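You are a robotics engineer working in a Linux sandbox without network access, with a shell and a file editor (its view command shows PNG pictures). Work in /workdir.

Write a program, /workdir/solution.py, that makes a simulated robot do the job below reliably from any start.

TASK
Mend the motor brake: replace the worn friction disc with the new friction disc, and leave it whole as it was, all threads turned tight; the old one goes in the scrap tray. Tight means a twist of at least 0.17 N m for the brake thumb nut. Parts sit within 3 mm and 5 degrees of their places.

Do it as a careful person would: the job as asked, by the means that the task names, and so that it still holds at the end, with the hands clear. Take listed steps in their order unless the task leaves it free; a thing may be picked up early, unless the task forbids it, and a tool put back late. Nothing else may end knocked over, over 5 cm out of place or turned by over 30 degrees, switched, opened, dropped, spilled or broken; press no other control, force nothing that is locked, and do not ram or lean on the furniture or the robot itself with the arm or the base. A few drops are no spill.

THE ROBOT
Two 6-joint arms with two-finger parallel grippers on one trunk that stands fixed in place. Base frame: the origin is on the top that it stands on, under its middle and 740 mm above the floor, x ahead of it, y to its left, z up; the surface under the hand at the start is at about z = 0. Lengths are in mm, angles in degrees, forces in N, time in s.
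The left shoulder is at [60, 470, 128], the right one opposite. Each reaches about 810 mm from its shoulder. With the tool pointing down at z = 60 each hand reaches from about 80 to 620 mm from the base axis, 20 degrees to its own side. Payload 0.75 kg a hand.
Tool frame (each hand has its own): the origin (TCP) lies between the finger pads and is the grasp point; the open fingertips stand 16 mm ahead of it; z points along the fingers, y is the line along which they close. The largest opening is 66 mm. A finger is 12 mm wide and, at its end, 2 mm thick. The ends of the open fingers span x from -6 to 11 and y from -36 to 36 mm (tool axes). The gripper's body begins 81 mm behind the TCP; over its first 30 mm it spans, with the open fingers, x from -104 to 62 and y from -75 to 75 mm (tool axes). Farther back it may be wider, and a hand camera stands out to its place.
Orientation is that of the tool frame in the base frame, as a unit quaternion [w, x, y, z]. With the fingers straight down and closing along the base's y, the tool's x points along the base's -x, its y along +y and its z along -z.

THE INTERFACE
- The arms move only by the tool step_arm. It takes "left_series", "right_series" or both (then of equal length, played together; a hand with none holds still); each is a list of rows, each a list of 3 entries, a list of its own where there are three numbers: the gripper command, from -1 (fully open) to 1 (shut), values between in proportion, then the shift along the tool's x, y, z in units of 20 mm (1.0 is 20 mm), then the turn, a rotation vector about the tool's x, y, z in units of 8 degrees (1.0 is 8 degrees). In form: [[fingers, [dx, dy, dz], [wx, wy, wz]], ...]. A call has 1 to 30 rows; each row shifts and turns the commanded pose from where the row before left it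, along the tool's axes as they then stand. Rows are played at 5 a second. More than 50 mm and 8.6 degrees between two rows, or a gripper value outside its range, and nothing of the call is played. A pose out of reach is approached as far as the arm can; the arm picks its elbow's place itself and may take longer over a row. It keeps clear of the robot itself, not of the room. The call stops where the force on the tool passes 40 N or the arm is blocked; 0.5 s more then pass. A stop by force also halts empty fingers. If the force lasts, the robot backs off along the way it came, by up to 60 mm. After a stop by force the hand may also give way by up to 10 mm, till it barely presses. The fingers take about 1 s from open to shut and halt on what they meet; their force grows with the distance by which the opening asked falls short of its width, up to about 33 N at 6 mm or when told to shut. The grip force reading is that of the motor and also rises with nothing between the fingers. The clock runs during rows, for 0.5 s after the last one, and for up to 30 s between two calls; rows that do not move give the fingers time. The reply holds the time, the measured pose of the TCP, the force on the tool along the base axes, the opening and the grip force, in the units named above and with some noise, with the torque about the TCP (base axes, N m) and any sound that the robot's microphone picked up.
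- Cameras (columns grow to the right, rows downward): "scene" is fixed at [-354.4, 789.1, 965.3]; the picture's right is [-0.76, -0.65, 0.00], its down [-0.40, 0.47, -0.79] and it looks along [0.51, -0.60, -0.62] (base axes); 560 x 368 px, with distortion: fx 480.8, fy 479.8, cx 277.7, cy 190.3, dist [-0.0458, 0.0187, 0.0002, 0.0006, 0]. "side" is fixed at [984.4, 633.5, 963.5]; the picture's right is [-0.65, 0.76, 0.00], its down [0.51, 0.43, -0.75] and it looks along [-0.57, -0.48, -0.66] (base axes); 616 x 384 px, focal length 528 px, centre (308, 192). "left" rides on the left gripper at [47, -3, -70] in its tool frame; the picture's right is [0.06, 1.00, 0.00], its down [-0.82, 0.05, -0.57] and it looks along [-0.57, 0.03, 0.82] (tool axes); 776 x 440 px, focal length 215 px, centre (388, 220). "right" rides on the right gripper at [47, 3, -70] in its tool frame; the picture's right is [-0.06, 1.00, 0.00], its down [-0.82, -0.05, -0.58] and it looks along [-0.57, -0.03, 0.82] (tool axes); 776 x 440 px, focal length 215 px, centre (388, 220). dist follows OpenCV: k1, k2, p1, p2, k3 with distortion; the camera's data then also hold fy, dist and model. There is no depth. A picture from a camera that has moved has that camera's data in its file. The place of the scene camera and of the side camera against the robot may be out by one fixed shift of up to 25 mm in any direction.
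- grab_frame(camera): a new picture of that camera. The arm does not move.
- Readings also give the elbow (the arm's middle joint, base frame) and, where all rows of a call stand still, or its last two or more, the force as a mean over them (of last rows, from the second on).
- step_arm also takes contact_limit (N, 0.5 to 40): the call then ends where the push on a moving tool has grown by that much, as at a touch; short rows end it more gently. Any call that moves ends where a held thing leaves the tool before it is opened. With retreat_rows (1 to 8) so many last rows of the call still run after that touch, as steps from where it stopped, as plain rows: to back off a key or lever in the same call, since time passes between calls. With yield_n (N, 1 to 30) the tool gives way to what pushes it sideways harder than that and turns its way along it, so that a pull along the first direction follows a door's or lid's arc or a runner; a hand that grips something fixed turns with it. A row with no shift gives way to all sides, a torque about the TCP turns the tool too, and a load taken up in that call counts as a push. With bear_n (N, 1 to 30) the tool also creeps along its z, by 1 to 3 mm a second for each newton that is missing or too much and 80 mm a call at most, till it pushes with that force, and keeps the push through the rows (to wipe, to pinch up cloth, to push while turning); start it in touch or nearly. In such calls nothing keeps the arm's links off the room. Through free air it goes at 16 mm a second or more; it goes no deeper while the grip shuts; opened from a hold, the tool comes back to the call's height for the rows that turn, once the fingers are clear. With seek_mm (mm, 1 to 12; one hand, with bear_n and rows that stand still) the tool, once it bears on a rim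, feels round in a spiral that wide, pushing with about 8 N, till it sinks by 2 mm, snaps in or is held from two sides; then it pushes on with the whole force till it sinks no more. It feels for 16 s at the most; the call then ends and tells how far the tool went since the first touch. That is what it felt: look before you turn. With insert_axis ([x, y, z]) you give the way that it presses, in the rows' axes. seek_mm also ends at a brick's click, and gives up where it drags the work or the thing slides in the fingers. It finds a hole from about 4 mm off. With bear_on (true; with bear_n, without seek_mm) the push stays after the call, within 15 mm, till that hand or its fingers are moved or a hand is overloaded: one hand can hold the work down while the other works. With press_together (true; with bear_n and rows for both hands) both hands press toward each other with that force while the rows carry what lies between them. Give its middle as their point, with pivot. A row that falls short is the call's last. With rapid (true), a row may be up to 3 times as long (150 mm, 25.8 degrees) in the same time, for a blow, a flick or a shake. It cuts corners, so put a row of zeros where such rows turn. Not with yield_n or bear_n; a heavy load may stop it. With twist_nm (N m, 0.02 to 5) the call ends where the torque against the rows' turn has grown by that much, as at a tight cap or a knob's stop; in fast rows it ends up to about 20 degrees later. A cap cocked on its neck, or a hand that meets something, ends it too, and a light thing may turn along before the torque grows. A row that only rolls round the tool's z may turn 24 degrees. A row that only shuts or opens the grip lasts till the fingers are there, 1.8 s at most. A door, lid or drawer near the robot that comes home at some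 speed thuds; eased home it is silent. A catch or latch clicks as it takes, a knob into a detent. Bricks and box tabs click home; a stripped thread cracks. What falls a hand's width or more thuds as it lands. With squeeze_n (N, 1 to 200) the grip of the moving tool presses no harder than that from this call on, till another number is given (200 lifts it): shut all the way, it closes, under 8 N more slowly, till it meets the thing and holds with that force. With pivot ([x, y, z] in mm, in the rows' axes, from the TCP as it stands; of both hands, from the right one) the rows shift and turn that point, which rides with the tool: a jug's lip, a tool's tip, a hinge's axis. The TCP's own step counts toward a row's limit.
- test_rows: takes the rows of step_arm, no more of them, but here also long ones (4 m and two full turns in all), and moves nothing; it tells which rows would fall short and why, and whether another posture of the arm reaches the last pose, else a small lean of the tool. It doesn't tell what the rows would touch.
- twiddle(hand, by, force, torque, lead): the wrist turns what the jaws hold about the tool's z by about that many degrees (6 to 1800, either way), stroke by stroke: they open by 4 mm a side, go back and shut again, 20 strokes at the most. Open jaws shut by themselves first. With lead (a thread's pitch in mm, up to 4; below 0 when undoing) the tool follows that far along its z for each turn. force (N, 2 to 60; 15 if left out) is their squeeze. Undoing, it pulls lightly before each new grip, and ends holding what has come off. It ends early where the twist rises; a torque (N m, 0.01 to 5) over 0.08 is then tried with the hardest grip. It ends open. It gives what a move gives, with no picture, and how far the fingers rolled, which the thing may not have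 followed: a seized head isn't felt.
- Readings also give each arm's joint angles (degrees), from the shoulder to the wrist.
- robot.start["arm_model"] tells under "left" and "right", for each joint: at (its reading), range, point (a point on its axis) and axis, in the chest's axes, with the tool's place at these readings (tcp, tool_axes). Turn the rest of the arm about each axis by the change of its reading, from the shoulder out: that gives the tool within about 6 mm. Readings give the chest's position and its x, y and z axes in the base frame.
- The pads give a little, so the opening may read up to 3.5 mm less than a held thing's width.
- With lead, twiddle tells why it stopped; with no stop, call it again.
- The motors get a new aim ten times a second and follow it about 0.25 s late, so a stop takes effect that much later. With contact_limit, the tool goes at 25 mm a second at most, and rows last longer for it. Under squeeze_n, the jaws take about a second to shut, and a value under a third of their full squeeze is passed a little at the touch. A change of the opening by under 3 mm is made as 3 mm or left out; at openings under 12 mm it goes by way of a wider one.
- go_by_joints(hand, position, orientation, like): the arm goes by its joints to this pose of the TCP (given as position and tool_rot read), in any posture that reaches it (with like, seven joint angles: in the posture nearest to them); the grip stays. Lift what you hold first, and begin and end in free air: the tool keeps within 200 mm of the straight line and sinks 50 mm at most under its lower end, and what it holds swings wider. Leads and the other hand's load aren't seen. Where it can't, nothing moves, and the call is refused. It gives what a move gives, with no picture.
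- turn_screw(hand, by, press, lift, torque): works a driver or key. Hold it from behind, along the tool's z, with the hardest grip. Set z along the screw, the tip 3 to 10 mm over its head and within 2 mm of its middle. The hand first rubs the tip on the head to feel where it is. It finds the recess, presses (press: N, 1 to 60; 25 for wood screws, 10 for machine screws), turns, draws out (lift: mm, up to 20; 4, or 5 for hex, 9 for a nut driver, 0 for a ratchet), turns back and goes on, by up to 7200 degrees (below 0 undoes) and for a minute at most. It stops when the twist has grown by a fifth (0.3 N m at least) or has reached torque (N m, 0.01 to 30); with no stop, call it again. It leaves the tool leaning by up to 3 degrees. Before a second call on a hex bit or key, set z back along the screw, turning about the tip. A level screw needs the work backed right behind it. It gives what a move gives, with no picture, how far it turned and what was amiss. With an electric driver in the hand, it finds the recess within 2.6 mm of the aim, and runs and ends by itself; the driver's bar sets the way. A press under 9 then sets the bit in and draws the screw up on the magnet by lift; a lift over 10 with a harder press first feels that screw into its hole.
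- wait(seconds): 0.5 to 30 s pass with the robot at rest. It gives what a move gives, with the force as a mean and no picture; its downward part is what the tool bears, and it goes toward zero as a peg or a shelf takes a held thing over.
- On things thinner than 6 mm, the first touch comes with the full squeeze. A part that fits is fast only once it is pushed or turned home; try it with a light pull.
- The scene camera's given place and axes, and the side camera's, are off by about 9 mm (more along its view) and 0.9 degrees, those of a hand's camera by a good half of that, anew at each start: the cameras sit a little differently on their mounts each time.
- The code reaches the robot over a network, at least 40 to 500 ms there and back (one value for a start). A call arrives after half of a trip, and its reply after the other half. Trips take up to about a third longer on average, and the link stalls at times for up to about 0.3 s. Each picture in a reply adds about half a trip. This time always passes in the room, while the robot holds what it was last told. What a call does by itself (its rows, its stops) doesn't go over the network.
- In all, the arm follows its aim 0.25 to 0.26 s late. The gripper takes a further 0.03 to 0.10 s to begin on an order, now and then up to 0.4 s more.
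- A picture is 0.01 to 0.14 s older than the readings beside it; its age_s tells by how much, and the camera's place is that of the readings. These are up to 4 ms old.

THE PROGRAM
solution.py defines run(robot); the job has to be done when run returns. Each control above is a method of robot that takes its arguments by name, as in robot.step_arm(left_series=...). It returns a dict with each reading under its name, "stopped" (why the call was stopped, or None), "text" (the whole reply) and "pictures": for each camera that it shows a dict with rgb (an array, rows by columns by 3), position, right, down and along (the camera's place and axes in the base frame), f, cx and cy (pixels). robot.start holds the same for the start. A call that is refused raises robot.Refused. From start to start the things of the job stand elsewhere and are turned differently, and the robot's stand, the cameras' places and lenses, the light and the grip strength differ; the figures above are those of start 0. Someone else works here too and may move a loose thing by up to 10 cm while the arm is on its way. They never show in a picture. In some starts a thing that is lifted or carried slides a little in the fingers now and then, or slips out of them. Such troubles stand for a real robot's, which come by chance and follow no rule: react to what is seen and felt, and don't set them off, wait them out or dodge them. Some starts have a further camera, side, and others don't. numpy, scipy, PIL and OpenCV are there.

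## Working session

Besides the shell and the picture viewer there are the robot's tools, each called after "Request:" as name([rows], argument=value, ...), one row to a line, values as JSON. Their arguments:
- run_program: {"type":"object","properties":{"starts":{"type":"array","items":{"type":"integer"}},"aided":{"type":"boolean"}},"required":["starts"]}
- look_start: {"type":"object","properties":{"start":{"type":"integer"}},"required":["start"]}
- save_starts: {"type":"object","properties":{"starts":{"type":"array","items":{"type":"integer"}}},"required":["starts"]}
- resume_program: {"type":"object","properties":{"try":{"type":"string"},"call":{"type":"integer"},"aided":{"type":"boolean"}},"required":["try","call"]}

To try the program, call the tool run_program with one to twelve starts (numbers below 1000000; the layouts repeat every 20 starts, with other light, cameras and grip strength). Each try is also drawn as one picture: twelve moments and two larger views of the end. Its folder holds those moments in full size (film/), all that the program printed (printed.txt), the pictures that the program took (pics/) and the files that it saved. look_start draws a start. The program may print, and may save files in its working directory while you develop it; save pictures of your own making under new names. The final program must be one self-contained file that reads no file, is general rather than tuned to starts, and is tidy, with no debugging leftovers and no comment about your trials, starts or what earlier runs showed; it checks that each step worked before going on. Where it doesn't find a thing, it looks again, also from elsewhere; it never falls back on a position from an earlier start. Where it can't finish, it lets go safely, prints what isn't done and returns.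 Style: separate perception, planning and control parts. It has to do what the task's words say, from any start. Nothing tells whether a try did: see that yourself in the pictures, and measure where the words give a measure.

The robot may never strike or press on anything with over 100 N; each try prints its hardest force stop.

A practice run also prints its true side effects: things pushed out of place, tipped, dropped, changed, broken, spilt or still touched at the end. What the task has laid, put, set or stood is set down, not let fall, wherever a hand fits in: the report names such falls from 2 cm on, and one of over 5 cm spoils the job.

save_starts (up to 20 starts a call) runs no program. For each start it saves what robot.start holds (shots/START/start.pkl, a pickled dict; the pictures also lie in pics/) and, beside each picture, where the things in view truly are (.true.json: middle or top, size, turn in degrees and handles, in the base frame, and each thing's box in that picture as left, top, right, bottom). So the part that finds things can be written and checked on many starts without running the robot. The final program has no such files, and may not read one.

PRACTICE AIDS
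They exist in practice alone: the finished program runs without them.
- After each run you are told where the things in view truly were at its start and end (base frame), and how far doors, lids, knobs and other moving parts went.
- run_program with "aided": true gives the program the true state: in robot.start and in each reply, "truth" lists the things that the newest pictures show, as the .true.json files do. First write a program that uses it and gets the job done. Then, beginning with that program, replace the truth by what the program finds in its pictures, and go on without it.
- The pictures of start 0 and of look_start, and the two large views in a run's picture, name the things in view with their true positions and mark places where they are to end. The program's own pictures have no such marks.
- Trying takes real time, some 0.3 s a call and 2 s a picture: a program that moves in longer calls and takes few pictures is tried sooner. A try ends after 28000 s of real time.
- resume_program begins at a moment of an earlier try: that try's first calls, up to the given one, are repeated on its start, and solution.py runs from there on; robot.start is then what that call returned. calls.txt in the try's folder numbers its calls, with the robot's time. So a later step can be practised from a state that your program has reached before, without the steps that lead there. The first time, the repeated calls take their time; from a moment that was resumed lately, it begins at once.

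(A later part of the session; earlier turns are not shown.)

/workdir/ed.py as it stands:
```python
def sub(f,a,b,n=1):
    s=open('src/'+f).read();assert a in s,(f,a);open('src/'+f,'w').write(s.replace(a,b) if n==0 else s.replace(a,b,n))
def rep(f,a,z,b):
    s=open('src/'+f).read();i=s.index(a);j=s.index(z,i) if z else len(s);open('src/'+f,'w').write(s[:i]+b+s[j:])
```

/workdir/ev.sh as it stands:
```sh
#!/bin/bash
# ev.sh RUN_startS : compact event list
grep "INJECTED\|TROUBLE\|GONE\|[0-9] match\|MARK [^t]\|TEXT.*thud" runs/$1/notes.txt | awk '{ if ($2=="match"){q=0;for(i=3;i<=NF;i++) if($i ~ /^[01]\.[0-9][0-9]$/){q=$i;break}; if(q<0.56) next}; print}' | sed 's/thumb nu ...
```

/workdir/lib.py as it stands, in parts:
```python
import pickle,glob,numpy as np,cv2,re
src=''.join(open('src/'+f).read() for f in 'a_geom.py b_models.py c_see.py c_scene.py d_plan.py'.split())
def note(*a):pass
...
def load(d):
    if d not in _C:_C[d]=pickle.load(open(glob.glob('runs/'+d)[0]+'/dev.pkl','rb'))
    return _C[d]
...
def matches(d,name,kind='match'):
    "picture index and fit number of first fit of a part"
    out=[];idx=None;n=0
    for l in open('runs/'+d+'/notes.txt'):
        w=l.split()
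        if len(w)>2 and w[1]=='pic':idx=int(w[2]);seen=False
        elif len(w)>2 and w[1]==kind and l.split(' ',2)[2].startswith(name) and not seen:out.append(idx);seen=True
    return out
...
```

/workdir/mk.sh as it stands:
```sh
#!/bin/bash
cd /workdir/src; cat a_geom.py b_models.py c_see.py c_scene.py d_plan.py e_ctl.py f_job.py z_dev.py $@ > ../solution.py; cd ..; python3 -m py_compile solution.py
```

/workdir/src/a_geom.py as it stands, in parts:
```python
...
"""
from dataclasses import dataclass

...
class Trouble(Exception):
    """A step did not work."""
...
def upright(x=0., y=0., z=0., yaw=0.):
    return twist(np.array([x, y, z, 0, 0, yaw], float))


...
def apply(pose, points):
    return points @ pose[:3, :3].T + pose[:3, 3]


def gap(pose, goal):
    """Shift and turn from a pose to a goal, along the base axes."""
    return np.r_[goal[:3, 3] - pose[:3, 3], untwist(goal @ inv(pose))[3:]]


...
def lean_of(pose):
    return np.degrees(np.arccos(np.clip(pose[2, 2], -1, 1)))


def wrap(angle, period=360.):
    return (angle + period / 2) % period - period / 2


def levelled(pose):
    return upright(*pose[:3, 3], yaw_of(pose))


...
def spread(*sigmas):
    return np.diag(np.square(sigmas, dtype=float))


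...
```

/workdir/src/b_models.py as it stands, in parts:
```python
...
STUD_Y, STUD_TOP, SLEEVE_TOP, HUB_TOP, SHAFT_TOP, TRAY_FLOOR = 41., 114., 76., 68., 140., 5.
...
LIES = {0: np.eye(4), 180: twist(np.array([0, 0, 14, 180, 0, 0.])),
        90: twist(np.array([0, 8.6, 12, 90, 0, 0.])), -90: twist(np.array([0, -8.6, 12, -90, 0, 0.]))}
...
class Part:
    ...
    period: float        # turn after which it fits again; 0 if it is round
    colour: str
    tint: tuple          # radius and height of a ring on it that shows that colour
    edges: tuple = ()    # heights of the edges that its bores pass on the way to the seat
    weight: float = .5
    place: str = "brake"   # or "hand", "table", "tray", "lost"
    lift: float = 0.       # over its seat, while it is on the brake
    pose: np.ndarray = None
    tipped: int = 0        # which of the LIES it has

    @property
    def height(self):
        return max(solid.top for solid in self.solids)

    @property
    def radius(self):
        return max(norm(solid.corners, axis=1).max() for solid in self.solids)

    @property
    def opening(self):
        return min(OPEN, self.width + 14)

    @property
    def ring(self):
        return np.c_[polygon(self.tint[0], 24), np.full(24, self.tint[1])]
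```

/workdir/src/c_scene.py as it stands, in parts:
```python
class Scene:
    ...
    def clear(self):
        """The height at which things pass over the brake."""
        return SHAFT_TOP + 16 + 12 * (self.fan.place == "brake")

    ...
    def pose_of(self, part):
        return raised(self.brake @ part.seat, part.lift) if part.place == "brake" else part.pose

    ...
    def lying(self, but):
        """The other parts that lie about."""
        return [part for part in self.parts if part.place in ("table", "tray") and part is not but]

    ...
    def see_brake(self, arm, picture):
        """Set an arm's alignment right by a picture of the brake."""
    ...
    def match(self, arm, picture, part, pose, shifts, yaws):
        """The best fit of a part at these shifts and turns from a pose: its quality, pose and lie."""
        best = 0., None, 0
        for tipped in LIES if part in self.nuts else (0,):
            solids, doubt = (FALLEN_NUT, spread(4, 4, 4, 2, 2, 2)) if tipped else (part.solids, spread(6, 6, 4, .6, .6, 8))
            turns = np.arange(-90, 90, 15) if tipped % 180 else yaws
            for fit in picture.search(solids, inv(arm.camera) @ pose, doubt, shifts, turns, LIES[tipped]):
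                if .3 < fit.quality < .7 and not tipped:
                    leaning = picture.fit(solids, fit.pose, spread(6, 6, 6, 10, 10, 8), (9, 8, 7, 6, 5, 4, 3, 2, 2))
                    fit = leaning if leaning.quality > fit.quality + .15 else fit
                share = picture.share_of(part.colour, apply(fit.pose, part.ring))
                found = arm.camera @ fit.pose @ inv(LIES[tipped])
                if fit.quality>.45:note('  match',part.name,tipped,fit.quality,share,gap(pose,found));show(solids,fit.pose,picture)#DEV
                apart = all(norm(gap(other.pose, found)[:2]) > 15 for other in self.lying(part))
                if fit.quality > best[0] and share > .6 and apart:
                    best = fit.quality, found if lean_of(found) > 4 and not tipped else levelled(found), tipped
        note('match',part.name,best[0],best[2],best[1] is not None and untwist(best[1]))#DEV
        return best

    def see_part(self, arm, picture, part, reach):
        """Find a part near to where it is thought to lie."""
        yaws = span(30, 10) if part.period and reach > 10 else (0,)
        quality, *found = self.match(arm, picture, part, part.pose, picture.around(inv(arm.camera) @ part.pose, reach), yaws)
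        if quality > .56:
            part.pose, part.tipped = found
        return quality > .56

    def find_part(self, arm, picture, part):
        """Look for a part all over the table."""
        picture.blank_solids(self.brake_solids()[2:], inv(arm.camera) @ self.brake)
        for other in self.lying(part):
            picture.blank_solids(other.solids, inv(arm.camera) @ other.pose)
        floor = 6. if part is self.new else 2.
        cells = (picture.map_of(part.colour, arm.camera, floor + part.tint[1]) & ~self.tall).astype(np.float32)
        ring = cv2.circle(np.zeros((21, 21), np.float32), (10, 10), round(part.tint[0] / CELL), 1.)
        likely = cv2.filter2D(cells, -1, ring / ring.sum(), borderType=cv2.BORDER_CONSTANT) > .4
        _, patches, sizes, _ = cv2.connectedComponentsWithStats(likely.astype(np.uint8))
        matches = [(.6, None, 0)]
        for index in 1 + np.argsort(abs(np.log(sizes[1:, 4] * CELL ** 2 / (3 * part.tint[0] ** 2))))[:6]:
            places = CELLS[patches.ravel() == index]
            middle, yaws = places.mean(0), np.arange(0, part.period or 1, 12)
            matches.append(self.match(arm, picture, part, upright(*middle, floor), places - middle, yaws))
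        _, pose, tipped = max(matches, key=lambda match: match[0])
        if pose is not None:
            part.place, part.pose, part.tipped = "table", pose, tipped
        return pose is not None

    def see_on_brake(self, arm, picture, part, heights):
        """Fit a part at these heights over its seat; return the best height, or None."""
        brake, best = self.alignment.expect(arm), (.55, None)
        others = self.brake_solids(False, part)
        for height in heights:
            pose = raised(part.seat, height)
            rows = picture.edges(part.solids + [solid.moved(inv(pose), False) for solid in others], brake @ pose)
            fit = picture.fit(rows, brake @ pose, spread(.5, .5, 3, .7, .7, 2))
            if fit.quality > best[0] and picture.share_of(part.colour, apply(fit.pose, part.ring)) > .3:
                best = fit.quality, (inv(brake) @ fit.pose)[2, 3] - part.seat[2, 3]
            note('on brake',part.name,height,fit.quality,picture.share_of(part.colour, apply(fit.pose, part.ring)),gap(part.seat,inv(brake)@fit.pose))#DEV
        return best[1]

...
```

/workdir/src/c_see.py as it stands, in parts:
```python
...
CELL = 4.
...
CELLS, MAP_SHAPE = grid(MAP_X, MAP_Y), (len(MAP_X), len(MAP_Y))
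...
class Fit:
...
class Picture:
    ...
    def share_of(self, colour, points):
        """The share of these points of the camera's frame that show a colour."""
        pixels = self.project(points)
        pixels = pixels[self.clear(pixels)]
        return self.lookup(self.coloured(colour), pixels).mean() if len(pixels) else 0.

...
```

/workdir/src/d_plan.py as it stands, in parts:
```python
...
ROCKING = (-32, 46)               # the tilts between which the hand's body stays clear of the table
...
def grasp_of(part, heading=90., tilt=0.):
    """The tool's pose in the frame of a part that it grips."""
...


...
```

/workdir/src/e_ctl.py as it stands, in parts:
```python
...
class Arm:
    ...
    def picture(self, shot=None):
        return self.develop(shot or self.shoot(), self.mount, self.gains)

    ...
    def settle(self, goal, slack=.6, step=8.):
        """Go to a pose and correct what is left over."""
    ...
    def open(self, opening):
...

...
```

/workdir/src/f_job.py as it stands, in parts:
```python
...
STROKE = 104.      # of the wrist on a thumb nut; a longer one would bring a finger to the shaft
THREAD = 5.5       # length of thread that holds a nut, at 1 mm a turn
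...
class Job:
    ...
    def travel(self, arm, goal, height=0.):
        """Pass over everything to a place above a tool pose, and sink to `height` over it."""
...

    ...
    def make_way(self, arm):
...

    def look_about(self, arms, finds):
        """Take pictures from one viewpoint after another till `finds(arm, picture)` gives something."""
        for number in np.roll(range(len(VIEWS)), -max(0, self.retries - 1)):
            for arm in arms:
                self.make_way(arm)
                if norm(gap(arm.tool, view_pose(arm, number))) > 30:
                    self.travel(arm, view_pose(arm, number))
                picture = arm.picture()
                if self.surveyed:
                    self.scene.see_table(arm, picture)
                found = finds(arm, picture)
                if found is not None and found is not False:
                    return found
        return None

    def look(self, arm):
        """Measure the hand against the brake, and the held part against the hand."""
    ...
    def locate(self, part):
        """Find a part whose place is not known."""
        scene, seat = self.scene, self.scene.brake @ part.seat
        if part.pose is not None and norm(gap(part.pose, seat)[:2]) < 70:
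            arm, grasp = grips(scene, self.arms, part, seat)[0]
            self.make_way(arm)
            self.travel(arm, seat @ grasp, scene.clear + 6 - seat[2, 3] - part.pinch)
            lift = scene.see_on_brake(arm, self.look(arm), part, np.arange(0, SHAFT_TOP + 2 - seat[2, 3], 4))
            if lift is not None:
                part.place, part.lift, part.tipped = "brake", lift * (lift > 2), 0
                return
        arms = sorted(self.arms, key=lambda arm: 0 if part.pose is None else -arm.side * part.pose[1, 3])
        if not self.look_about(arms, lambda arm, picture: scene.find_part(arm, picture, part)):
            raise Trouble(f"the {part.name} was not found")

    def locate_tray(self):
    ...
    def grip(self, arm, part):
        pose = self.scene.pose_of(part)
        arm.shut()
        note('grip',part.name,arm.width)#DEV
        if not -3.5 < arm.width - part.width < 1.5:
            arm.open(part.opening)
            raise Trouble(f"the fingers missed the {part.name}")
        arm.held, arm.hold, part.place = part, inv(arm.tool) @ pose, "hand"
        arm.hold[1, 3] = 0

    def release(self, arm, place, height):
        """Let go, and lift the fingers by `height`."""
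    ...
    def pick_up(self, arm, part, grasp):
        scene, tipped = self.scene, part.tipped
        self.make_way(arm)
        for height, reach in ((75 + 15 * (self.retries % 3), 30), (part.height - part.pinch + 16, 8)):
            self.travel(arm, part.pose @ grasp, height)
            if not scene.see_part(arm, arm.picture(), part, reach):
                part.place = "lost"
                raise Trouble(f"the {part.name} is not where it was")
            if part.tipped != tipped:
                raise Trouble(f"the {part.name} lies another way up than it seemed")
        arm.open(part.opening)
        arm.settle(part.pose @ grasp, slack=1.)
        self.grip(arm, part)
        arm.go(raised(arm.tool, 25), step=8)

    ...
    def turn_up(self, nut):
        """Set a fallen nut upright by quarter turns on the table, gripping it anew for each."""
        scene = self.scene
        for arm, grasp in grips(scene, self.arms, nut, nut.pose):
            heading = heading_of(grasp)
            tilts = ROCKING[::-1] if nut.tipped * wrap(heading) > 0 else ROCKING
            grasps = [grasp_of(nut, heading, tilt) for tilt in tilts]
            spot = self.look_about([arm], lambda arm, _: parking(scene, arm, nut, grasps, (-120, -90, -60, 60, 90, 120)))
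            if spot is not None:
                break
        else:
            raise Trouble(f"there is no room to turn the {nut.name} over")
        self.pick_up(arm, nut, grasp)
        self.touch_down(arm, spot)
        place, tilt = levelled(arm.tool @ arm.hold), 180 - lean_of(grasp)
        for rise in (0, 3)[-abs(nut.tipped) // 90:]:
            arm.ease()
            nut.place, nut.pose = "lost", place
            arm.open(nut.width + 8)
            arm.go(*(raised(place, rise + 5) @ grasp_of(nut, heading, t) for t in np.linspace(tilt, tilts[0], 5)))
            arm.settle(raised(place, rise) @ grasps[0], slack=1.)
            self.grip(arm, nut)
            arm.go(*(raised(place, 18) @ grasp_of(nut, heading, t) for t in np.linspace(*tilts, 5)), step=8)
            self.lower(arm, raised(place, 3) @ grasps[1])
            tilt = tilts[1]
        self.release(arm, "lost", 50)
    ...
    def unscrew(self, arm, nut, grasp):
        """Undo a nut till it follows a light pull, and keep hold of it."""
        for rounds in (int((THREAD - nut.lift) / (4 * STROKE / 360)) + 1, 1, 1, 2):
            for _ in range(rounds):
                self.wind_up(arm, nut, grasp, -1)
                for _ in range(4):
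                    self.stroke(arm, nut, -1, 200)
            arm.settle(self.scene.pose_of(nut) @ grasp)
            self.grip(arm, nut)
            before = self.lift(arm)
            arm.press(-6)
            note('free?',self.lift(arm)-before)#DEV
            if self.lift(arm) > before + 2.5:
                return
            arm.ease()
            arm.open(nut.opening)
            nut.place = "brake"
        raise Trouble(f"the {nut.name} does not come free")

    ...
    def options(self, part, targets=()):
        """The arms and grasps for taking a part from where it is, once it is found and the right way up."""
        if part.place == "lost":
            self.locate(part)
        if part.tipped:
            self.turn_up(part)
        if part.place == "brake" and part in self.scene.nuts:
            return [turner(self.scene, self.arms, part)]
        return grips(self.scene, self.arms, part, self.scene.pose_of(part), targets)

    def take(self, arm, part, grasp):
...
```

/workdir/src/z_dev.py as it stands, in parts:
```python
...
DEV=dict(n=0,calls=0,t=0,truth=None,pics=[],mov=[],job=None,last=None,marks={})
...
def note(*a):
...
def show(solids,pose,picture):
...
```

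```bash
cd /workdir && rm -rf old/c4 && cp -r src old/c4 && python3 - <<'E'
from ed import *
sub('b_models.py','from dataclasses','from dataclasses') if False else None
sub('a_geom.py','from dataclasses import dataclass','from dataclasses import dataclass, field')
sub('b_models.py','''    tipped: int = 0        # which of the LIES it has
''','''    tipped: int = 0        # which of the LIES it has
    misses: list = field(default_factory=list)   # places where it was thought to lie, and could not be taken

    def lose(self):
        """Give up the place where the part was thought to lie."""
        self.place = "lost"
        self.misses.append(self.pose[:2, 3])

    def doubt_at(self, pose):
        return .15 * sum(norm(pose[:2, 3] - place) < 20 for place in self.misses)
''')
rep('c_scene.py','''                if .3 < fit.quality < .7 and not tipped:''','''        note('match',''','''                if .3 < fit.quality < .7 and not tipped:
                    leaning = picture.fit(solids, fit.pose, spread(6, 6, 6, 10, 10, 8), (9, 8, 7, 6, 5, 4, 3, 2, 2))
                    if leaning.quality > fit.quality + .15 and lean_of(arm.camera @ leaning.pose) < 24:
                        fit = Fit(leaning.pose, leaning.covariance, leaning.quality - .1)
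                quality = fit.quality * min(1, picture.share_of(part.colour, apply(fit.pose, part.ring)) / .65)
                found = arm.camera @ fit.pose @ inv(LIES[tipped])
                if fit.quality>.45:note('  match',part.name,tipped,fit.quality,quality,gap(pose,found));show(solids,fit.pose,picture)#DEV
                apart = all(norm(gap(other.pose, found)[:2]) > 15 for other in self.lying(part))
                if quality > best[0] and apart and -10 < found[2, 3] < 24:
                    best = quality, found if lean_of(found) > 4 and not tipped else levelled(found), tipped
''')
rep('c_scene.py','''        matches = [(.6, None, 0)]''','''    def see_on_brake''','''        matches = []
        for index in 1 + np.argsort(abs(np.log(sizes[1:, 4] * CELL ** 2 / (3 * part.tint[0] ** 2))))[:6]:
            places = CELLS[patches.ravel() == index]
            middle, yaws = places.mean(0), np.arange(0, part.period or 1, 12)
            quality, pose, tipped = self.match(arm, picture, part, upright(*middle, floor), places - middle, yaws)
            if quality > .6 and part.doubt_at(pose) < quality - .45:
                matches.append((quality - part.doubt_at(pose), pose, tipped))
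        if matches:
            part.place, (_, part.pose, part.tipped) = "table", max(matches, key=lambda match: match[0])
        return bool(matches)

''')
sub('f_job.py','''            lift = scene.see_on_brake(arm, self.look(arm), part, np.arange(0, SHAFT_TOP + 2 - seat[2, 3], 4))
''','''            picture = arm.picture()
            scene.see_brake(arm, picture)
            lift = scene.see_on_brake(arm, picture, part, np.arange(0, SHAFT_TOP + 2 - seat[2, 3], 4))
''')
sub('f_job.py','''        if not self.look_about(arms, lambda arm, picture: scene.find_part(arm, picture, part)):
''','''        if not self.look_about(arms, lambda arm, picture: scene.find_part(arm, picture, part)):
            part.misses.clear()
''')
sub('f_job.py','''            arm.open(part.opening)
            raise Trouble(f"the fingers missed the {part.name}")
        arm.held, arm.hold, part.place = part, inv(arm.tool) @ pose, "hand"
''','''            arm.open(part.opening)
            part.pose = pose
            part.lose()
            raise Trouble(f"the fingers missed the {part.name}")
        arm.held, arm.hold, part.place, part.misses = part, inv(arm.tool) @ pose, "hand", []
''')
rep('f_job.py','''        scene, tipped = self.scene, part.tipped''','''        arm.open(part.opening)
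        arm.settle(part.pose @ grasp, slack=1.)''','''        planned, tipped = part.pose, abs(part.tipped)
        self.make_way(arm)
        for height, reach in ((75 + 15 * (self.retries % 3), 30), (part.height - part.pinch + 16, 8)):
            self.travel(arm, part.pose @ grasp, height)
            if not self.scene.see_part(arm, arm.picture(), part, reach):
                part.lose()
                raise Trouble(f"the {part.name} is not where it was")
            if abs(part.tipped) != tipped or part.tipped % 180 and abs(gap(planned, part.pose)[5]) > 30:
                raise Trouble(f"the {part.name} lies another way than it seemed")
''')
sub('f_job.py','''            tilts = ROCKING[::-1] if nut.tipped * wrap(heading) > 0 else ROCKING
            grasps = [grasp_of(nut, heading, tilt) for tilt in tilts]
''','''            grasps = [grasp_of(nut, heading, tilt) for tilt in ROCKING]
''')
sub('f_job.py','''        place, tilt = levelled(arm.tool @ arm.hold), 180 - lean_of(grasp)
''','''        place, tilt = levelled(arm.tool @ arm.hold), 180 - lean_of(grasp)
        way = -1 if nut.tipped * wrap(heading) > 0 else 1
        tilts, grasps = ROCKING[::way], grasps[::way]
''')
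sub('f_job.py','''        for rounds in (int((THREAD - nut.lift) / (4 * STROKE / 360)) + 1, 1, 1, 2):
''','''        for rounds in (0, 1, 1, 1, 2, 2) if nut.lift else (int(THREAD / (4 * STROKE / 360)) + 1, 1, 1, 2):
''')
sub('f_job.py','''        return grips(self.scene, self.arms, part, self.scene.pose_of(part), targets)
''','''        return self.grips(part, targets)

    def grips(self, part, targets=()):
        options = grips(self.scene, self.arms, part, self.scene.pose_of(part), targets)
        return options
''') if False else None
E
grep -n "def grips" -A22 src/d_plan.py | tail -8
```

```text
93-                    options[arm] = cost, grasp
94-    if not options:
95-        raise Trouble(f"no arm reaches the {part.name}")
96-    return [(arm, options[arm][1]) for arm in sorted(options, key=lambda arm: options[arm][0])]
97-
98-
99-def turner(scene, arms, nut):
100-    """The arm and the grasp for turning a nut on its stud."""
```

```bash
cd /workdir && python3 - <<'E'
from ed import *
sub('f_job.py','''        return grips(self.scene, self.arms, part, self.scene.pose_of(part), targets)
''','''        try:
            return grips(self.scene, self.arms, part, self.scene.pose_of(part), targets)
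        except Trouble:
            if part.place == "table":
                part.lose()
            raise
''')
E
./mk.sh
```

```text
(no output)
```

Request:
run_program(starts=[107,110,112,106,102,119,116,108], aided=true)

```text
start 107: the program ran to its end; ended at 1276 s after 693 calls; force stops 1, the hardest at 50 N; side effects: none; picture: runs/018_start107/film.png
truly, at the start (base frame, mm): new friction disc middle [202.0, 303.0, 17.0], turned -76.0 degrees; brake armature middle [195.0, 100.0, 71.0], turned -90.0 degrees; brake magnet middle [195.0, 100.0, 89.0], turned -90.0 degrees; brake thumb nut middle [195.0, 141.0, 109.0], turned -90.0 degrees; brake thumb nut middle [195.0, 59.0, 109.0], turned -90.0 degrees; white brake fan middle [195.0, 100.0, 138.0], turned -90.0 degrees; worn friction disc middle [195.0, 100.0, 63.0], turned -90.0 degrees; scrap top [195.0, -150.0, 5.0], turned -90.0 degrees; brake leaflet middle [428.0, 245.0, 133.0], turned -106.0 degrees; hex nut middle [515.0, -503.0, 11.0], turned -80.0 degrees; slot nut middle [515.0, -378.0, 15.0], turned -80.0 degrees; slot nut middle [535.0, -424.0, 15.0], turned -53.0 degrees; hex nut middle [535.0, -549.0, 11.0], turned -53.0 degrees; parts bin middle [565.0, -525.0, 40.0], turned -90.0 degrees; parts bin middle [565.0, -400.0, 40.0], turned -90.0 degrees; hex nut middle [575.0, -513.0, 11.0], turned -68.0 degrees
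truly, at the end (base frame, mm): new friction disc middle [195.0, 100.0, 63.0], turned -90.0 degrees; brake armature middle [195.0, 99.0, 71.0], turned -90.0 degrees; brake magnet middle [195.0, 99.0, 89.0], turned -90.0 degrees; brake thumb nut middle [195.0, 59.0, 109.0], turned -178.0 degrees; white brake fan middle [195.0, 100.0, 138.0], turned -90.0 degrees; worn friction disc middle [203.0, -152.0, 10.0], turned -114.0 degrees; scrap top [196.0, -149.0, 5.0], turned -90.0 degrees; brake leaflet middle [428.0, 245.0, 133.0], turned -106.0 degrees; scrap tray middle [196.0, -149.0, 18.0], turned -90.0 degrees; slot nut middle [515.0, -378.0, 15.0], turned -80.0 degrees; slot nut middle [535.0, -424.0, 15.0], turned -53.0 degrees
Trouble: the armature is not where it was.
Trouble: the right arm was stopped: stopped in row 3 (right hand): the force on the tool passed its limit at 50 N (the readings are from after the stop); the commanded pose is now the measured one.

start 110: the program ran to its end; ended at 1499 s after 659 calls; force stops 0; side effects: none; picture: runs/018_start110/film.png
truly, at the start (base frame, mm): new friction disc middle [292.0, 145.0, 17.0], turned -78.0 degrees; brake armature middle [295.0, -50.0, 71.0], turned -90.0 degrees; brake magnet middle [295.0, -50.0, 89.0], turned -90.0 degrees; brake thumb nut middle [295.0, -9.0, 109.0], turned -90.0 degrees; brake thumb nut middle [295.0, -91.0, 109.0], turned -90.0 degrees; white brake fan middle [295.0, -50.0, 138.0], turned -90.0 degrees; worn friction disc middle [295.0, -50.0, 63.0], turned -90.0 degrees; scrap top [295.0, -300.0, 5.0], turned -90.0 degrees; scrap tray middle [295.0, -300.0, 18.0], turned -90.0 degrees; brake leaflet middle [493.0, 121.0, 133.0],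 turned -89.0 degrees
truly, at the end (base frame, mm): new friction disc middle [295.0, -50.0, 63.0], turned -150.0 degrees; brake armature middle [295.0, -50.0, 71.0], turned -90.0 degrees; brake magnet middle [295.0, -50.0, 89.0], turned -90.0 degrees; brake thumb nut middle [295.0, -9.0, 109.0], turned -133.0 degrees; brake thumb nut middle [295.0, -91.0, 109.0], turned -167.0 degrees; white brake fan middle [295.0, -50.0, 138.0], turned -90.0 degrees; worn friction disc middle [303.0, -304.0, 10.0], turned -146.0 degrees; scrap top [296.0, -300.0, 5.0], turned -90.0 degrees; scrap tray middle [296.0, -300.0, 18.0], turned -90.0 degrees; brake leaflet middle [493.0, 121.0, 133.0], turned -89.0 degrees
Trouble: the magnet is not where it was.

start 112: the program ran to its end; ended at 1303 s after 654 calls; force stops 0; side effects: none; picture: runs/018_start112/film.png
truly, at the start (base frame, mm): new friction disc middle [241.0, 245.0, 17.0], turned -71.0 degrees; brake armature middle [245.0, 50.0, 71.0], turned -90.0 degrees; brake magnet middle [245.0, 50.0, 89.0], turned -90.0 degrees; brake thumb nut middle [245.0, 91.0, 109.0], turned -90.0 degrees; brake thumb nut middle [245.0, 9.0, 109.0], turned -90.0 degrees; white brake fan middle [245.0, 50.0, 138.0], turned -90.0 degrees; worn friction disc middle [245.0, 50.0, 63.0], turned -90.0 degrees; scrap top [245.0, -200.0, 5.0], turned -90.0 degrees; brake leaflet middle [432.0, 350.0, 133.0], turned -85.0 degrees; scrap tray middle [245.0, -200.0, 18.0], turned -90.0 degrees
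truly, at the end (base frame, mm): new friction disc middle [245.0, 50.0, 63.0], turned -90.0 degrees; brake armature middle [245.0, 50.0, 71.0], turned -90.0 degrees; brake magnet middle [245.0, 49.0, 89.0], turned -90.0 degrees; brake thumb nut middle [245.0, 9.0, 109.0], turned 174.0 degrees; white brake fan middle [245.0, 50.0, 138.0], turned -90.0 degrees; worn friction disc middle [242.0, -193.0, 10.0], turned -122.0 degrees; scrap top [245.0, -200.0, 5.0], turned -90.0 degrees; brake leaflet middle [432.0, 350.0, 133.0], turned -85.0 degrees; scrap tray middle [245.0, -200.0, 18.0], turned -90.0 degrees

start 106: the program ran to its end; ended at 1235 s after 643 calls; force stops 0; side effects: none; picture: runs/018_start106/film.png
truly, at the start (base frame, mm): new friction disc middle [301.0, 147.0, 17.0], turned -75.0 degrees; brake armature middle [295.0, -50.0, 71.0], turned -90.0 degrees; brake magnet middle [295.0, -50.0, 89.0], turned -90.0 degrees; brake thumb nut middle [295.0, -9.0, 109.0], turned -90.0 degrees; brake thumb nut middle [295.0, -91.0, 109.0], turned -90.0 degrees; white brake fan middle [295.0, -50.0, 138.0], turned -90.0 degrees; worn friction disc middle [295.0, -50.0, 63.0], turned -90.0 degrees; scrap top [295.0, -300.0, 5.0], turned -90.0 degrees; scrap tray middle [295.0, -300.0, 18.0], turned -90.0 degrees; brake leaflet middle [507.0, 184.0, 133.0], turned -96.0 degrees
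truly, at the end (base frame, mm): new friction disc middle [295.0, -50.0, 63.0], turned -91.0 degrees; brake armature middle [295.0, -50.0, 71.0], turned -90.0 degrees; brake magnet middle [295.0, -50.0, 89.0], turned -90.0 degrees; brake thumb nut middle [295.0, -9.0, 109.0], turned -135.0 degrees; brake thumb nut middle [295.0, -91.0, 109.0], turned -164.0 degrees; white brake fan middle [295.0, -50.0, 138.0], turned -91.0 degrees; worn friction disc middle [293.0, -293.0, 10.0], turned -143.0 degrees; scrap top [295.0, -300.0, 5.0], turned -90.0 degrees; scrap tray middle [295.0, -300.0, 18.0], turned -90.0 degrees; brake leaflet middle [507.0, 184.0, 133.0], turned -96.0 degrees

start 102: the program ran to its end; ended at 1254 s after 657 calls; force stops 0; side effects: none; picture: runs/018_start102/film.png
truly, at the start (base frame, mm): new friction disc middle [245.0, 200.0, 17.0], turned -76.0 degrees; brake armature middle [245.0, 0.0, 71.0], turned -90.0 degrees; brake magnet middle [245.0, 0.0, 89.0], turned -90.0 degrees; brake thumb nut middle [245.0, 41.0, 109.0], turned -90.0 degrees; brake thumb nut middle [245.0, -41.0, 109.0], turned -90.0 degrees; white brake fan middle [245.0, 0.0, 138.0], turned -90.0 degrees; scrap top [245.0, -250.0, 5.0], turned -90.0 degrees; scrap tray middle [245.0, -250.0, 18.0], turned -90.0 degrees; brake leaflet middle [503.0, 243.0, 133.0], turned -105.0 degrees
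truly, at the end (base frame, mm): new friction disc middle [245.0, 0.0, 63.0], turned -89.0 degrees; brake armature middle [245.0, 0.0, 71.0], turned -91.0 degrees; brake magnet middle [245.0, 0.0, 89.0], turned -90.0 degrees; brake thumb nut middle [245.0, 41.0, 109.0], turned 173.0 degrees; brake thumb nut middle [245.0, -41.0, 109.0], turned -96.0 degrees; white brake fan middle [245.0, 0.0, 138.0], turned -89.0 degrees; worn friction disc middle [246.0, -246.0, 10.0], turned -130.0 degrees; scrap top [245.0, -250.0, 5.0], turned -90.0 degrees; scrap tray middle [245.0, -250.0, 18.0], turned -90.0 degrees; brake leaflet middle [503.0, 243.0, 133.0], turned -105.0 degrees

start 119: the program ran to its end; ended at 1315 s after 670 calls; force stops 0; side effects: none; picture: runs/018_start119/film.png
truly, at the start (base frame, mm): new friction disc middle [195.0, 200.0, 17.0], turned -76.0 degrees; brake armature middle [195.0, 0.0, 71.0], turned -90.0 degrees; brake magnet middle [195.0, 0.0, 89.0], turned -90.0 degrees; brake thumb nut middle [195.0, 41.0, 109.0], turned -90.0 degrees; brake thumb nut middle [195.0, -41.0, 109.0], turned -90.0 degrees; white brake fan middle [195.0, 0.0, 138.0], turned -90.0 degrees; worn friction disc middle [195.0, 0.0, 63.0], turned -90.0 degrees; scrap top [195.0, -250.0, 5.0], turned -90.0 degrees; brake leaflet middle [516.0, 126.0, 133.0], turned -102.0 degrees; scrap tray middle [195.0, -250.0, 18.0], turned -90.0 degrees
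truly, at the end (base frame, mm): new friction disc middle [195.0, 0.0, 63.0], turned -90.0 degrees; brake armature middle [195.0, 0.0, 71.0], turned -91.0 degrees; brake magnet middle [195.0, 0.0, 89.0], turned -91.0 degrees; brake thumb nut middle [195.0, 41.0, 109.0], turned 162.0 degrees; brake thumb nut middle [195.0, -41.0, 109.0], turned -115.0 degrees; white brake fan middle [195.0, 0.0, 138.0], turned -90.0 degrees; worn friction disc middle [199.0, -249.0, 10.0], turned -124.0 degrees; scrap top [192.0, -248.0, 5.0], turned -90.0 degrees; scrap tray middle [192.0, -248.0, 18.0], turned -90.0 degrees; brake leaflet middle [516.0, 126.0, 133.0], turned -102.0 degrees; slot nut middle [515.0, -478.0, 15.0], turned -80.0 degrees

start 116: the program ran to its end; ended at 716 s after 393 calls; force stops 0; side effects: bk nut on the floor; picture: runs/018_start116/film.png
truly, at the start (base frame, mm): new friction disc middle [292.0, 308.0, 17.0], turned -74.0 degrees; brake armature middle [295.0, 100.0, 71.0], turned -90.0 degrees; brake magnet middle [295.0, 100.0, 89.0], turned -90.0 degrees; brake thumb nut middle [295.0, 141.0, 109.0], turned -90.0 degrees; brake thumb nut middle [295.0, 59.0, 109.0], turned -90.0 degrees; white brake fan middle [295.0, 100.0, 138.0], turned -90.0 degrees; scrap top [295.0, -150.0, 5.0], turned -90.0 degrees; brake leaflet middle [562.0, 161.0, 133.0], turned -99.0 degrees; hex nut middle [615.0, -503.0, 11.0], turned -80.0 degrees
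truly, at the end (base frame, mm): new friction disc middle [292.0, 308.0, 17.0], turned -74.0 degrees; brake armature middle [295.0, 100.0, 71.0], turned -90.0 degrees; brake magnet middle [295.0, 100.0, 89.0], turned -90.0 degrees; brake thumb nut middle [191.0, 304.0, 7.0], turned -79.0 degrees; white brake fan middle [362.0, 411.0, 16.0], turned -12.0 degrees; worn friction disc middle [295.0, 100.0, 63.0], turned -90.0 degrees; scrap top [295.0, -150.0, 5.0], turned -90.0 degrees; scrap tray middle [295.0, -150.0, 18.0], turned -90.0 degrees; brake leaflet middle [562.0, 161.0, 133.0], turned -99.0 degrees
Trouble: the right thumb nut has left the fingers.
Trouble: the right thumb nut is not where it was.
Trouble: the right thumb nut is not where it was.
Trouble: the right thumb nut was not found.
Trouble: the right thumb nut was not found.
Trouble: the right thumb nut was not found.
Trouble: the right thumb nut was not found.
Trouble: the right thumb nut is not where it was.
Not done: take off the right thumb nut; take off the magnet; take off the armature; put the worn disc in the scrap tray; fit the new disc; fit the armature; fit the magnet; fit the right thumb nut; fit the left thumb nut; fit the fan.

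start 108: the program ran to its end; ended at 1037 s after 565 calls; force stops 0; side effects: none; picture: runs/018_start108/film.png
truly, at the start (base frame, mm): new friction disc middle [294.0, 153.0, 17.0], turned -75.0 degrees; brake armature middle [295.0, -50.0, 71.0], turned -90.0 degrees; brake magnet middle [295.0, -50.0, 89.0], turned -90.0 degrees; brake thumb nut middle [295.0, -9.0, 109.0], turned -90.0 degrees; brake thumb nut middle [295.0, -91.0, 109.0], turned -90.0 degrees; white brake fan middle [295.0, -50.0, 138.0], turned -90.0 degrees; worn friction disc middle [295.0, -50.0, 63.0], turned -90.0 degrees; scrap top [295.0, -300.0, 5.0], turned -90.0 degrees; scrap tray middle [295.0, -300.0, 18.0], turned -90.0 degrees; brake leaflet middle [590.0, 70.0, 133.0], turned -74.0 degrees
truly, at the end (base frame, mm): new friction disc middle [295.0, -50.0, 63.0], turned -90.0 degrees; brake armature middle [295.0, -50.0, 71.0], turned -91.0 degrees; brake magnet middle [295.0, -50.0, 89.0], turned -90.0 degrees; brake thumb nut middle [180.0, -239.0, 7.0], turned -141.0 degrees; brake thumb nut middle [296.0, -82.0, 113.0], turned -145.0 degrees; white brake fan middle [458.0, -194.0, 16.0], turned -146.0 degrees; worn friction disc middle [293.0, -296.0, 10.0], turned -144.0 degrees; scrap top [295.0, -301.0, 5.0], turned -90.0 degrees; scrap tray middle [295.0, -301.0, 18.0], turned -90.0 degrees
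Trouble: the right thumb nut does not sit right.
Trouble: the right thumb nut is not where it was.
Trouble: the right thumb nut is not where it was.
Trouble: the right thumb nut is not where it was.
Trouble: the right thumb nut is not where it was.
Trouble: the right thumb nut is not where it was.
Trouble: the right thumb nut is not where it was.
Trouble: the right thumb nut was not found.
Not done: fit the right thumb nut; fit the left thumb nut; fit the fan.
```

```bash
cd /workdir && n=$(grep -m1 "TROUBLE" runs/018_start108/notes.txt | cut -d'|' -f1); awk -F'|' -v n=$n '$1>=n-32 && $1<=n+12' runs/018_start108/notes.txt | grep -v "  match" | cut -c1-160; python3 - <<'E'
from lib import *
D=load('018_start108')
for i,r in enumerate(D['pics']):
    if 440<r['call']<490:
        print(i,r['call'],r['brake'][:2,3],[(t['centre'],t['yaw'],t['tilt']) for t in r['truth'] if 'thumb' in t['name']])
E
```

```text
386|749 pic 52 right [290.35 -52.3  132.74]
386|749 look right 0.84 [ 0.94  0.32  0.22 -0.06  0.09 -0.04] off [ 1.49  0.64 -0.52 -5.33  1.25  4.44] [294.14 -55.26  -0.9 ]
386|749 on brake magnet 0.00 0.94 0.92 [-0.15 -0.31 -0.12 -0.22 -0.14 -0.1 ]
386|749 on brake magnet 4.00 0.94 0.92 [-0.16 -0.33 -0.09 -0.26 -0.14 -0.1 ]
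386|749 on brake magnet 8.00 0.50 0.96 [-0.12  0.2   1.89  1.41 -0.15 -0.24]
386|749 check magnet -0.09
386|749 MARK refit magnet cpu 16
388|753 pic 53 right [ 155.54 -170.3    96.49]
388|753 match right thumb nut 1.00 0 [ 156.03 -173.52    0.58    0.      0.    -18.25]
390|756 pic 54 right [ 154.75 -170.46   44.29]
390|756 match right thumb nut 0.87 0 [ 155.06 -173.52    1.89    0.      0.    -18.25]
392|760 settle [-0.54 -1.51 -0.57 -0.04 -0.03  0.07]
393|761 settle [-0.18 -0.22 -0.8   0.37 -0.01  0.17]
394|762 grip right thumb nut 22.60
397|769 pic 55 right [293.66 -92.99 177.78]
397|769 held right thumb nut 1.00 [ 0.76  0.05 -0.83 -0.3   0.02 -0.  ]
397|769 look right 0.86 [-1.01  0.19  0.27 -0.01  0.02  0.1 ] off [ 1.61  0.58 -0.48 -5.32  1.29  4.46] [294.23 -55.24  -0.88]
399|771 pic 56 right [292.18 -93.28 148.06]
399|771 held right thumb nut 0.83 [ 0.28 -0.01 -0.39 -0.04  0.21 -0.  ]
399|771 look right 0.84 [ 0.17 -0.15 -0.18 -0.02 -0.   -0.02] off [ 1.59  0.59 -0.46 -5.33  1.28  4.46] [294.23 -55.24  -0.88]
400|774 align 12.00 [ 0.71 -2.22 -6.19 -0.4   0.26  0.16] [-0.3 -2.3 -1.1]
401|775 align 12.00 [ 1.25  0.05 -0.29 -0.15 -0.02  0.09] [-4.9 -6.6 -4. ]
402|777 align 12.00 [ 0.59 -0.48 -0.2  -0.33  0.12  0.09] [-2.3 -4.  -1.1]
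403|778 align 12.00 [ 0.4  -0.68 -0.26 -0.35  0.13  0.03] [-3.2 -4.4 -2.2]
404|780 press 0.00 9.00 [-0.18  1.29 13.91  0.21 -0.1   0.01] [-6.8 -9.2 10.1]
405|785 press 1.20 9.00 [ 0.18  2.29 13.45  0.21  0.02 -0.23] [-4.7 -5.3 10.3]
406|790 press 2.40 9.00 [ 0.44  5.81 10.24  0.48  0.13 -0.26] [-2.2 -1.4 10.2]
407|791 press 0.00 9.00 [ 0.53  6.22  9.51  0.43  0.2  -0.26] [-7.2 -9.8  9.6]
408|796 press 1.20 9.00 [ 0.83  8.53  5.65  0.47  0.3  -0.42] [-2.9 -0.5  8.5]
409|798 seated [ 0.88  9.    1.86  0.12  0.59 -0.33] [-5.  -5.9 11.8]
414|803 pic 57 right [295.69 -84.75 144.24]
414|803 look right 0.82 [ 0.16  0.11  0.08  0.02  0.03 -0.03] off [ 1.56  0.62 -0.52 -5.3   1.31  4.46] [294.23 -55.24  -0.88]
414|803 on brake right thumb nut 5.50 0.50 0.62 [ 0.08  0.02  4.33 -0.07  0.04 -0.  ]
414|803 on brake right thumb nut 9.50 0.45 0.67 [ 0.42 -0.07  9.91  0.04  0.16 -0.  ]
414|803 on brake right thumb nut 13.50 0.45 0.71 [ 0.15  0.05 13.41 -0.06  0.04  0.  ]
414|803 check right thumb nut None
416|805 pic 58 right [296.07 -83.09 162.85]
416|805 look right 0.84 [ 0.04  0.08  0.17  0.01 -0.02 -0.01] off [ 1.57  0.62 -0.55 -5.31  1.32  4.48] [294.14 -55.28  -0.89]
416|805 on brake right thumb nut 5.50 0.42 0.75 [ 0.08 -0.16  4.25  0.11  0.05 -0.  ]
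416|805 on brake right thumb nut 9.50 0.39 0.67 [-0.16  0.02  8.16  0.   -0.07 -0.  ]
416|805 on brake right thumb nut 13.50 0.29 0.75 [ 0.59  0.14 14.88 -0.03  0.25 -0.  ]
416|805 check right thumb nut None
417|807 TROUBLE the right thumb nut does not sit right
417|807 MARK trouble cpu 18
425|815 pic 59 right [293.98 -95.15 170.29]
425|815 look right 0.88 [0.08 0.2  0.25 0.01 0.   0.01] off [ 1.57  0.65 -0.65 -5.31  1.38  4.48] [294.24 -55.23  -0.88]
425|815 on brake right thumb nut 0.00 0.45 0.79 [ 0.27  0.01  1.33  0.02  0.11 -0.  ]
425|815 on brake right thumb nut 4.00 0.39 0.75 [-0.   -0.05  4.42  0.07 -0.03 -0.  ]
425|815 on brake right thumb nut 8.00 0.32 0.75 [ 0.28  0.15  8.96 -0.07  0.15  0.  ]
425|815 on brake right thumb nut 12.00 0.45 0.88 [ 0.44  0.01 12.99  0.05  0.17  0.  ]
425|815 on brake right thumb nut 16.00 0.37 0.88 [ 0.46 -0.08 14.32  0.04  0.21 -0.  ]
425|815 on brake right thumb nut 20.00 0.42 0.96 [ 0.29  0.09 20.39 -0.08  0.16  0.  ]
425|815 on brake right thumb nut 24.00 0.37 0.96 [ 0.22 -0.02 22.05 -0.02  0.13 -0.  ]
425|815 on brake right thumb nut 28.00 0.45 0.83 [ 0.09  0.06 29.94  0.04  0.04 -0.  ]
425|815 on brake right thumb nut 32.00 0.45 0.79 [ 0.11 -0.11 30.58  0.12  0.03 -0.  ]
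425|815 on brake right thumb nut 36.00 0.42 0.75 [ 0.69 -0.05 36.59  0.04  0.35 -0.  ]
427|820 pic 60 right [ 225.6  -319.24  297.56]
428|820 pic 61 left [223.84 320.71 300.68]
428|820 match right thumb nut 0.53 -90 [ 350.04 -267.26    1.78    0.      0.     14.78]
66 441 [294.24 -55.23] [([180.0, -239.0, 7.0], -141.0, 0), ([296.0, -82.0, 113.0], -145.0, 63)]
67 443 [294.24 -55.23] [([180.0, -239.0, 7.0], -141.0, 0), ([296.0, -82.0, 113.0], -145.0, 63)]
68 452 [294.24 -55.23] [([180.0, -239.0, 7.0], -141.0, 0), ([296.0, -82.0, 113.0], -145.0, 63)]
69 455 [294.24 -55.23] [([180.0, -239.0, 7.0], -141.0, 0), ([296.0, -82.0, 113.0], -145.0, 63)]
70 458 [294.24 -55.23] [([180.0, -239.0, 7.0], -141.0, 0), ([296.0, -82.0, 113.0], -145.0, 63)]
71 461 [294.24 -55.23] [([180.0, -239.0, 7.0], -141.0, 0), ([296.0, -82.0, 113.0], -145.0, 63)]
72 464 [294.24 -55.23] [([180.0, -239.0, 7.0], -141.0, 0), ([296.0, -82.0, 113.0], -145.0, 63)]
73 467 [294.24 -55.23] [([180.0, -239.0, 7.0], -141.0, 0), ([296.0, -82.0, 113.0], -145.0, 63)]
74 469 [294.24 -55.23] [([180.0, -239.0, 7.0], -141.0, 0), ([296.0, -82.0, 113.0], -145.0, 63)]
75 478 [294.24 -55.23] [([180.0, -239.0, 7.0], -141.0, 0), ([296.0, -82.0, 113.0], -145.0, 63)]
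76 481 [294.24 -55.23] [([180.0, -239.0, 7.0], -141.0, 0), ([296.0, -82.0, 113.0], -145.0, 63)]
77 483 [294.24 -55.23] [([180.0, -239.0, 7.0], -141.0, 0), ([296.0, -82.0, 113.0], -145.0, 63)]
```

```bash
cd /workdir && n=$(grep -m1 "TROUBLE" runs/018_start116/notes.txt | cut -d'|' -f1); awk -F'|' -v n=$n '$1>=n-6 && $1<=n+1' runs/018_start116/notes.txt | grep -v "  match" | cut -c1-160; ./ev.sh 018_start116 | tail -20;  ./ev.sh 018_start107 | grep -B3 -A6 TROUBLE;  ./ev.sh 018_start110 | grep -B3 -A6 TROUBLE
```

```text
202|440 settle [-0.01 -0.48  0.94 -0.28 -0.16 -0.29]
203|441 grip right thumb nut 22.50
204|444 free? 9.72
205|445 lifted -3.35 [-2.   5.8 -5.9]
206|445 pic 18 left [290.61  56.09 148.38]
206|445 held right thumb nut 0.87 [ 0.48 -0.   -1.67 -0.13  0.08  0.  ]
206|445 look left 0.86 [ 0.24 -0.13 -0.37 -0.02  0.1  -0.  ] off [-1.15 -0.03 -0.44  3.57  1.43 -0.85] [291.04  96.52  -0.04]
207|448 STOPPED stopped in row 5 (left hand): the held thing left the tool; the commanded pose is now the measured one
207|448 TROUBLE the right thumb nut has left the fingers
207|448 MARK trouble cpu 8
208|449 TEXT heard: thud, thud
13|26 match new disc 0.91 0 [289.65 305.04 10.52 0. 0. 20.28]
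13|26 MARK survey
34|63 match fan 0.88 0 [361.2 407.97 0.48 0. 0. 78.17]
34|63 MARK set_aside fan
126|264 match left nut 0.92 0 [187.67 300.48 3.36 0. 0. 37.05]
126|264 MARK set_aside left nut
207|448 TROUBLE the right nut has left the fingers
208|449 TEXT heard: thud, thud
229|480 match right nut 0.62 0 [191.19 276.01 1.89 0. 0. 0. ]
233|488 TROUBLE the right nut is not where it was
245|506 match right nut 0.85 0 [185.45 269.4 3.2 0. 0. -0. ]
250|515 TROUBLE the right nut is not where it was
276|552 TROUBLE the right nut was not found
302|588 TROUBLE the right nut was not found
328|624 TROUBLE the right nut was not found
355|661 TROUBLE the right nut was not found
380|694 match right nut 0.64 -90 [186.74 270.42 6.59 0. 0. -89.74]
385|703 TROUBLE the right nut is not where it was
392|713 MARK recover
393|716 MARK stand_clear
304|569 match new disc 0.88 0 [205.07 296.38 12.19 0. 0. 13.4 ]
332|610 MARK refit new disc
335|619 match armature 0.83 0 [ 346.56 -194.9 -3.43 0. 0. -47.01]
337|621 TROUBLE the armature is not where it was
346|634 match armature 0.82 0 [ 323.11 -252.84 4.64 0. 0. 131.85]
346|634 match armature 0.59 0 [ 500.84 -530.52 0.05 0. 0. 11.93]
348|639 match armature 0.80 0 [ 325.33 -244.68 -3.5 0. 0. 133.05]
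350|642 match armature 0.85 0 [ 324.53 -243.09 -3.16 0. 0. 133.24]
356|650 TROUBLE the right arm was stopped: stopped in row 3 (right hand): the force on the tool passed its limit at 50 N
365|662 match armature 0.88 0 [ 325.18 -244.96 -4.31 0. 0. 133.16]
367|664 match armature 0.82 0 [ 324.53 -243.04 -3.05 0. 0. 133.25]
398|712 MARK refit armature
400|716 match magnet 0.98 0 [339.31 -57.85 -2.01 0. 0. -31.42]
402|718 match magnet 0.97 0 [338.54 -57.45 -1.73 0. 0. -31.37]
436|771 MARK refit magnet
315|721 match armature 0.88 0 [ 456.07 -385.24 -2.22 0. 0. -77.46]
317|724 match armature 0.86 0 [ 456.27 -384.86 -1.6 0. 0. -77.4 ]
348|783 MARK refit armature
350|790 TROUBLE the magnet is not where it was
359|805 match magnet 0.99 0 [ 284.1 -570.38 0.33 0. 0. 74.52]
361|810 match magnet 1.00 0 [ 285.42 -567.3 -1.38 0. 0. 74.6 ]
363|813 match magnet 0.98 0 [ 285.7 -567.1 -0.82 0. 0. 74.72]
393|872 MARK refit magnet
395|876 match right nut 1.00 0 [ 177.87 -186.42 0.92 0. 0. -22.14]
397|880 match right nut 1.00 0 [ 177.2 -186.84 2.57 0. 0. -22.14]
```

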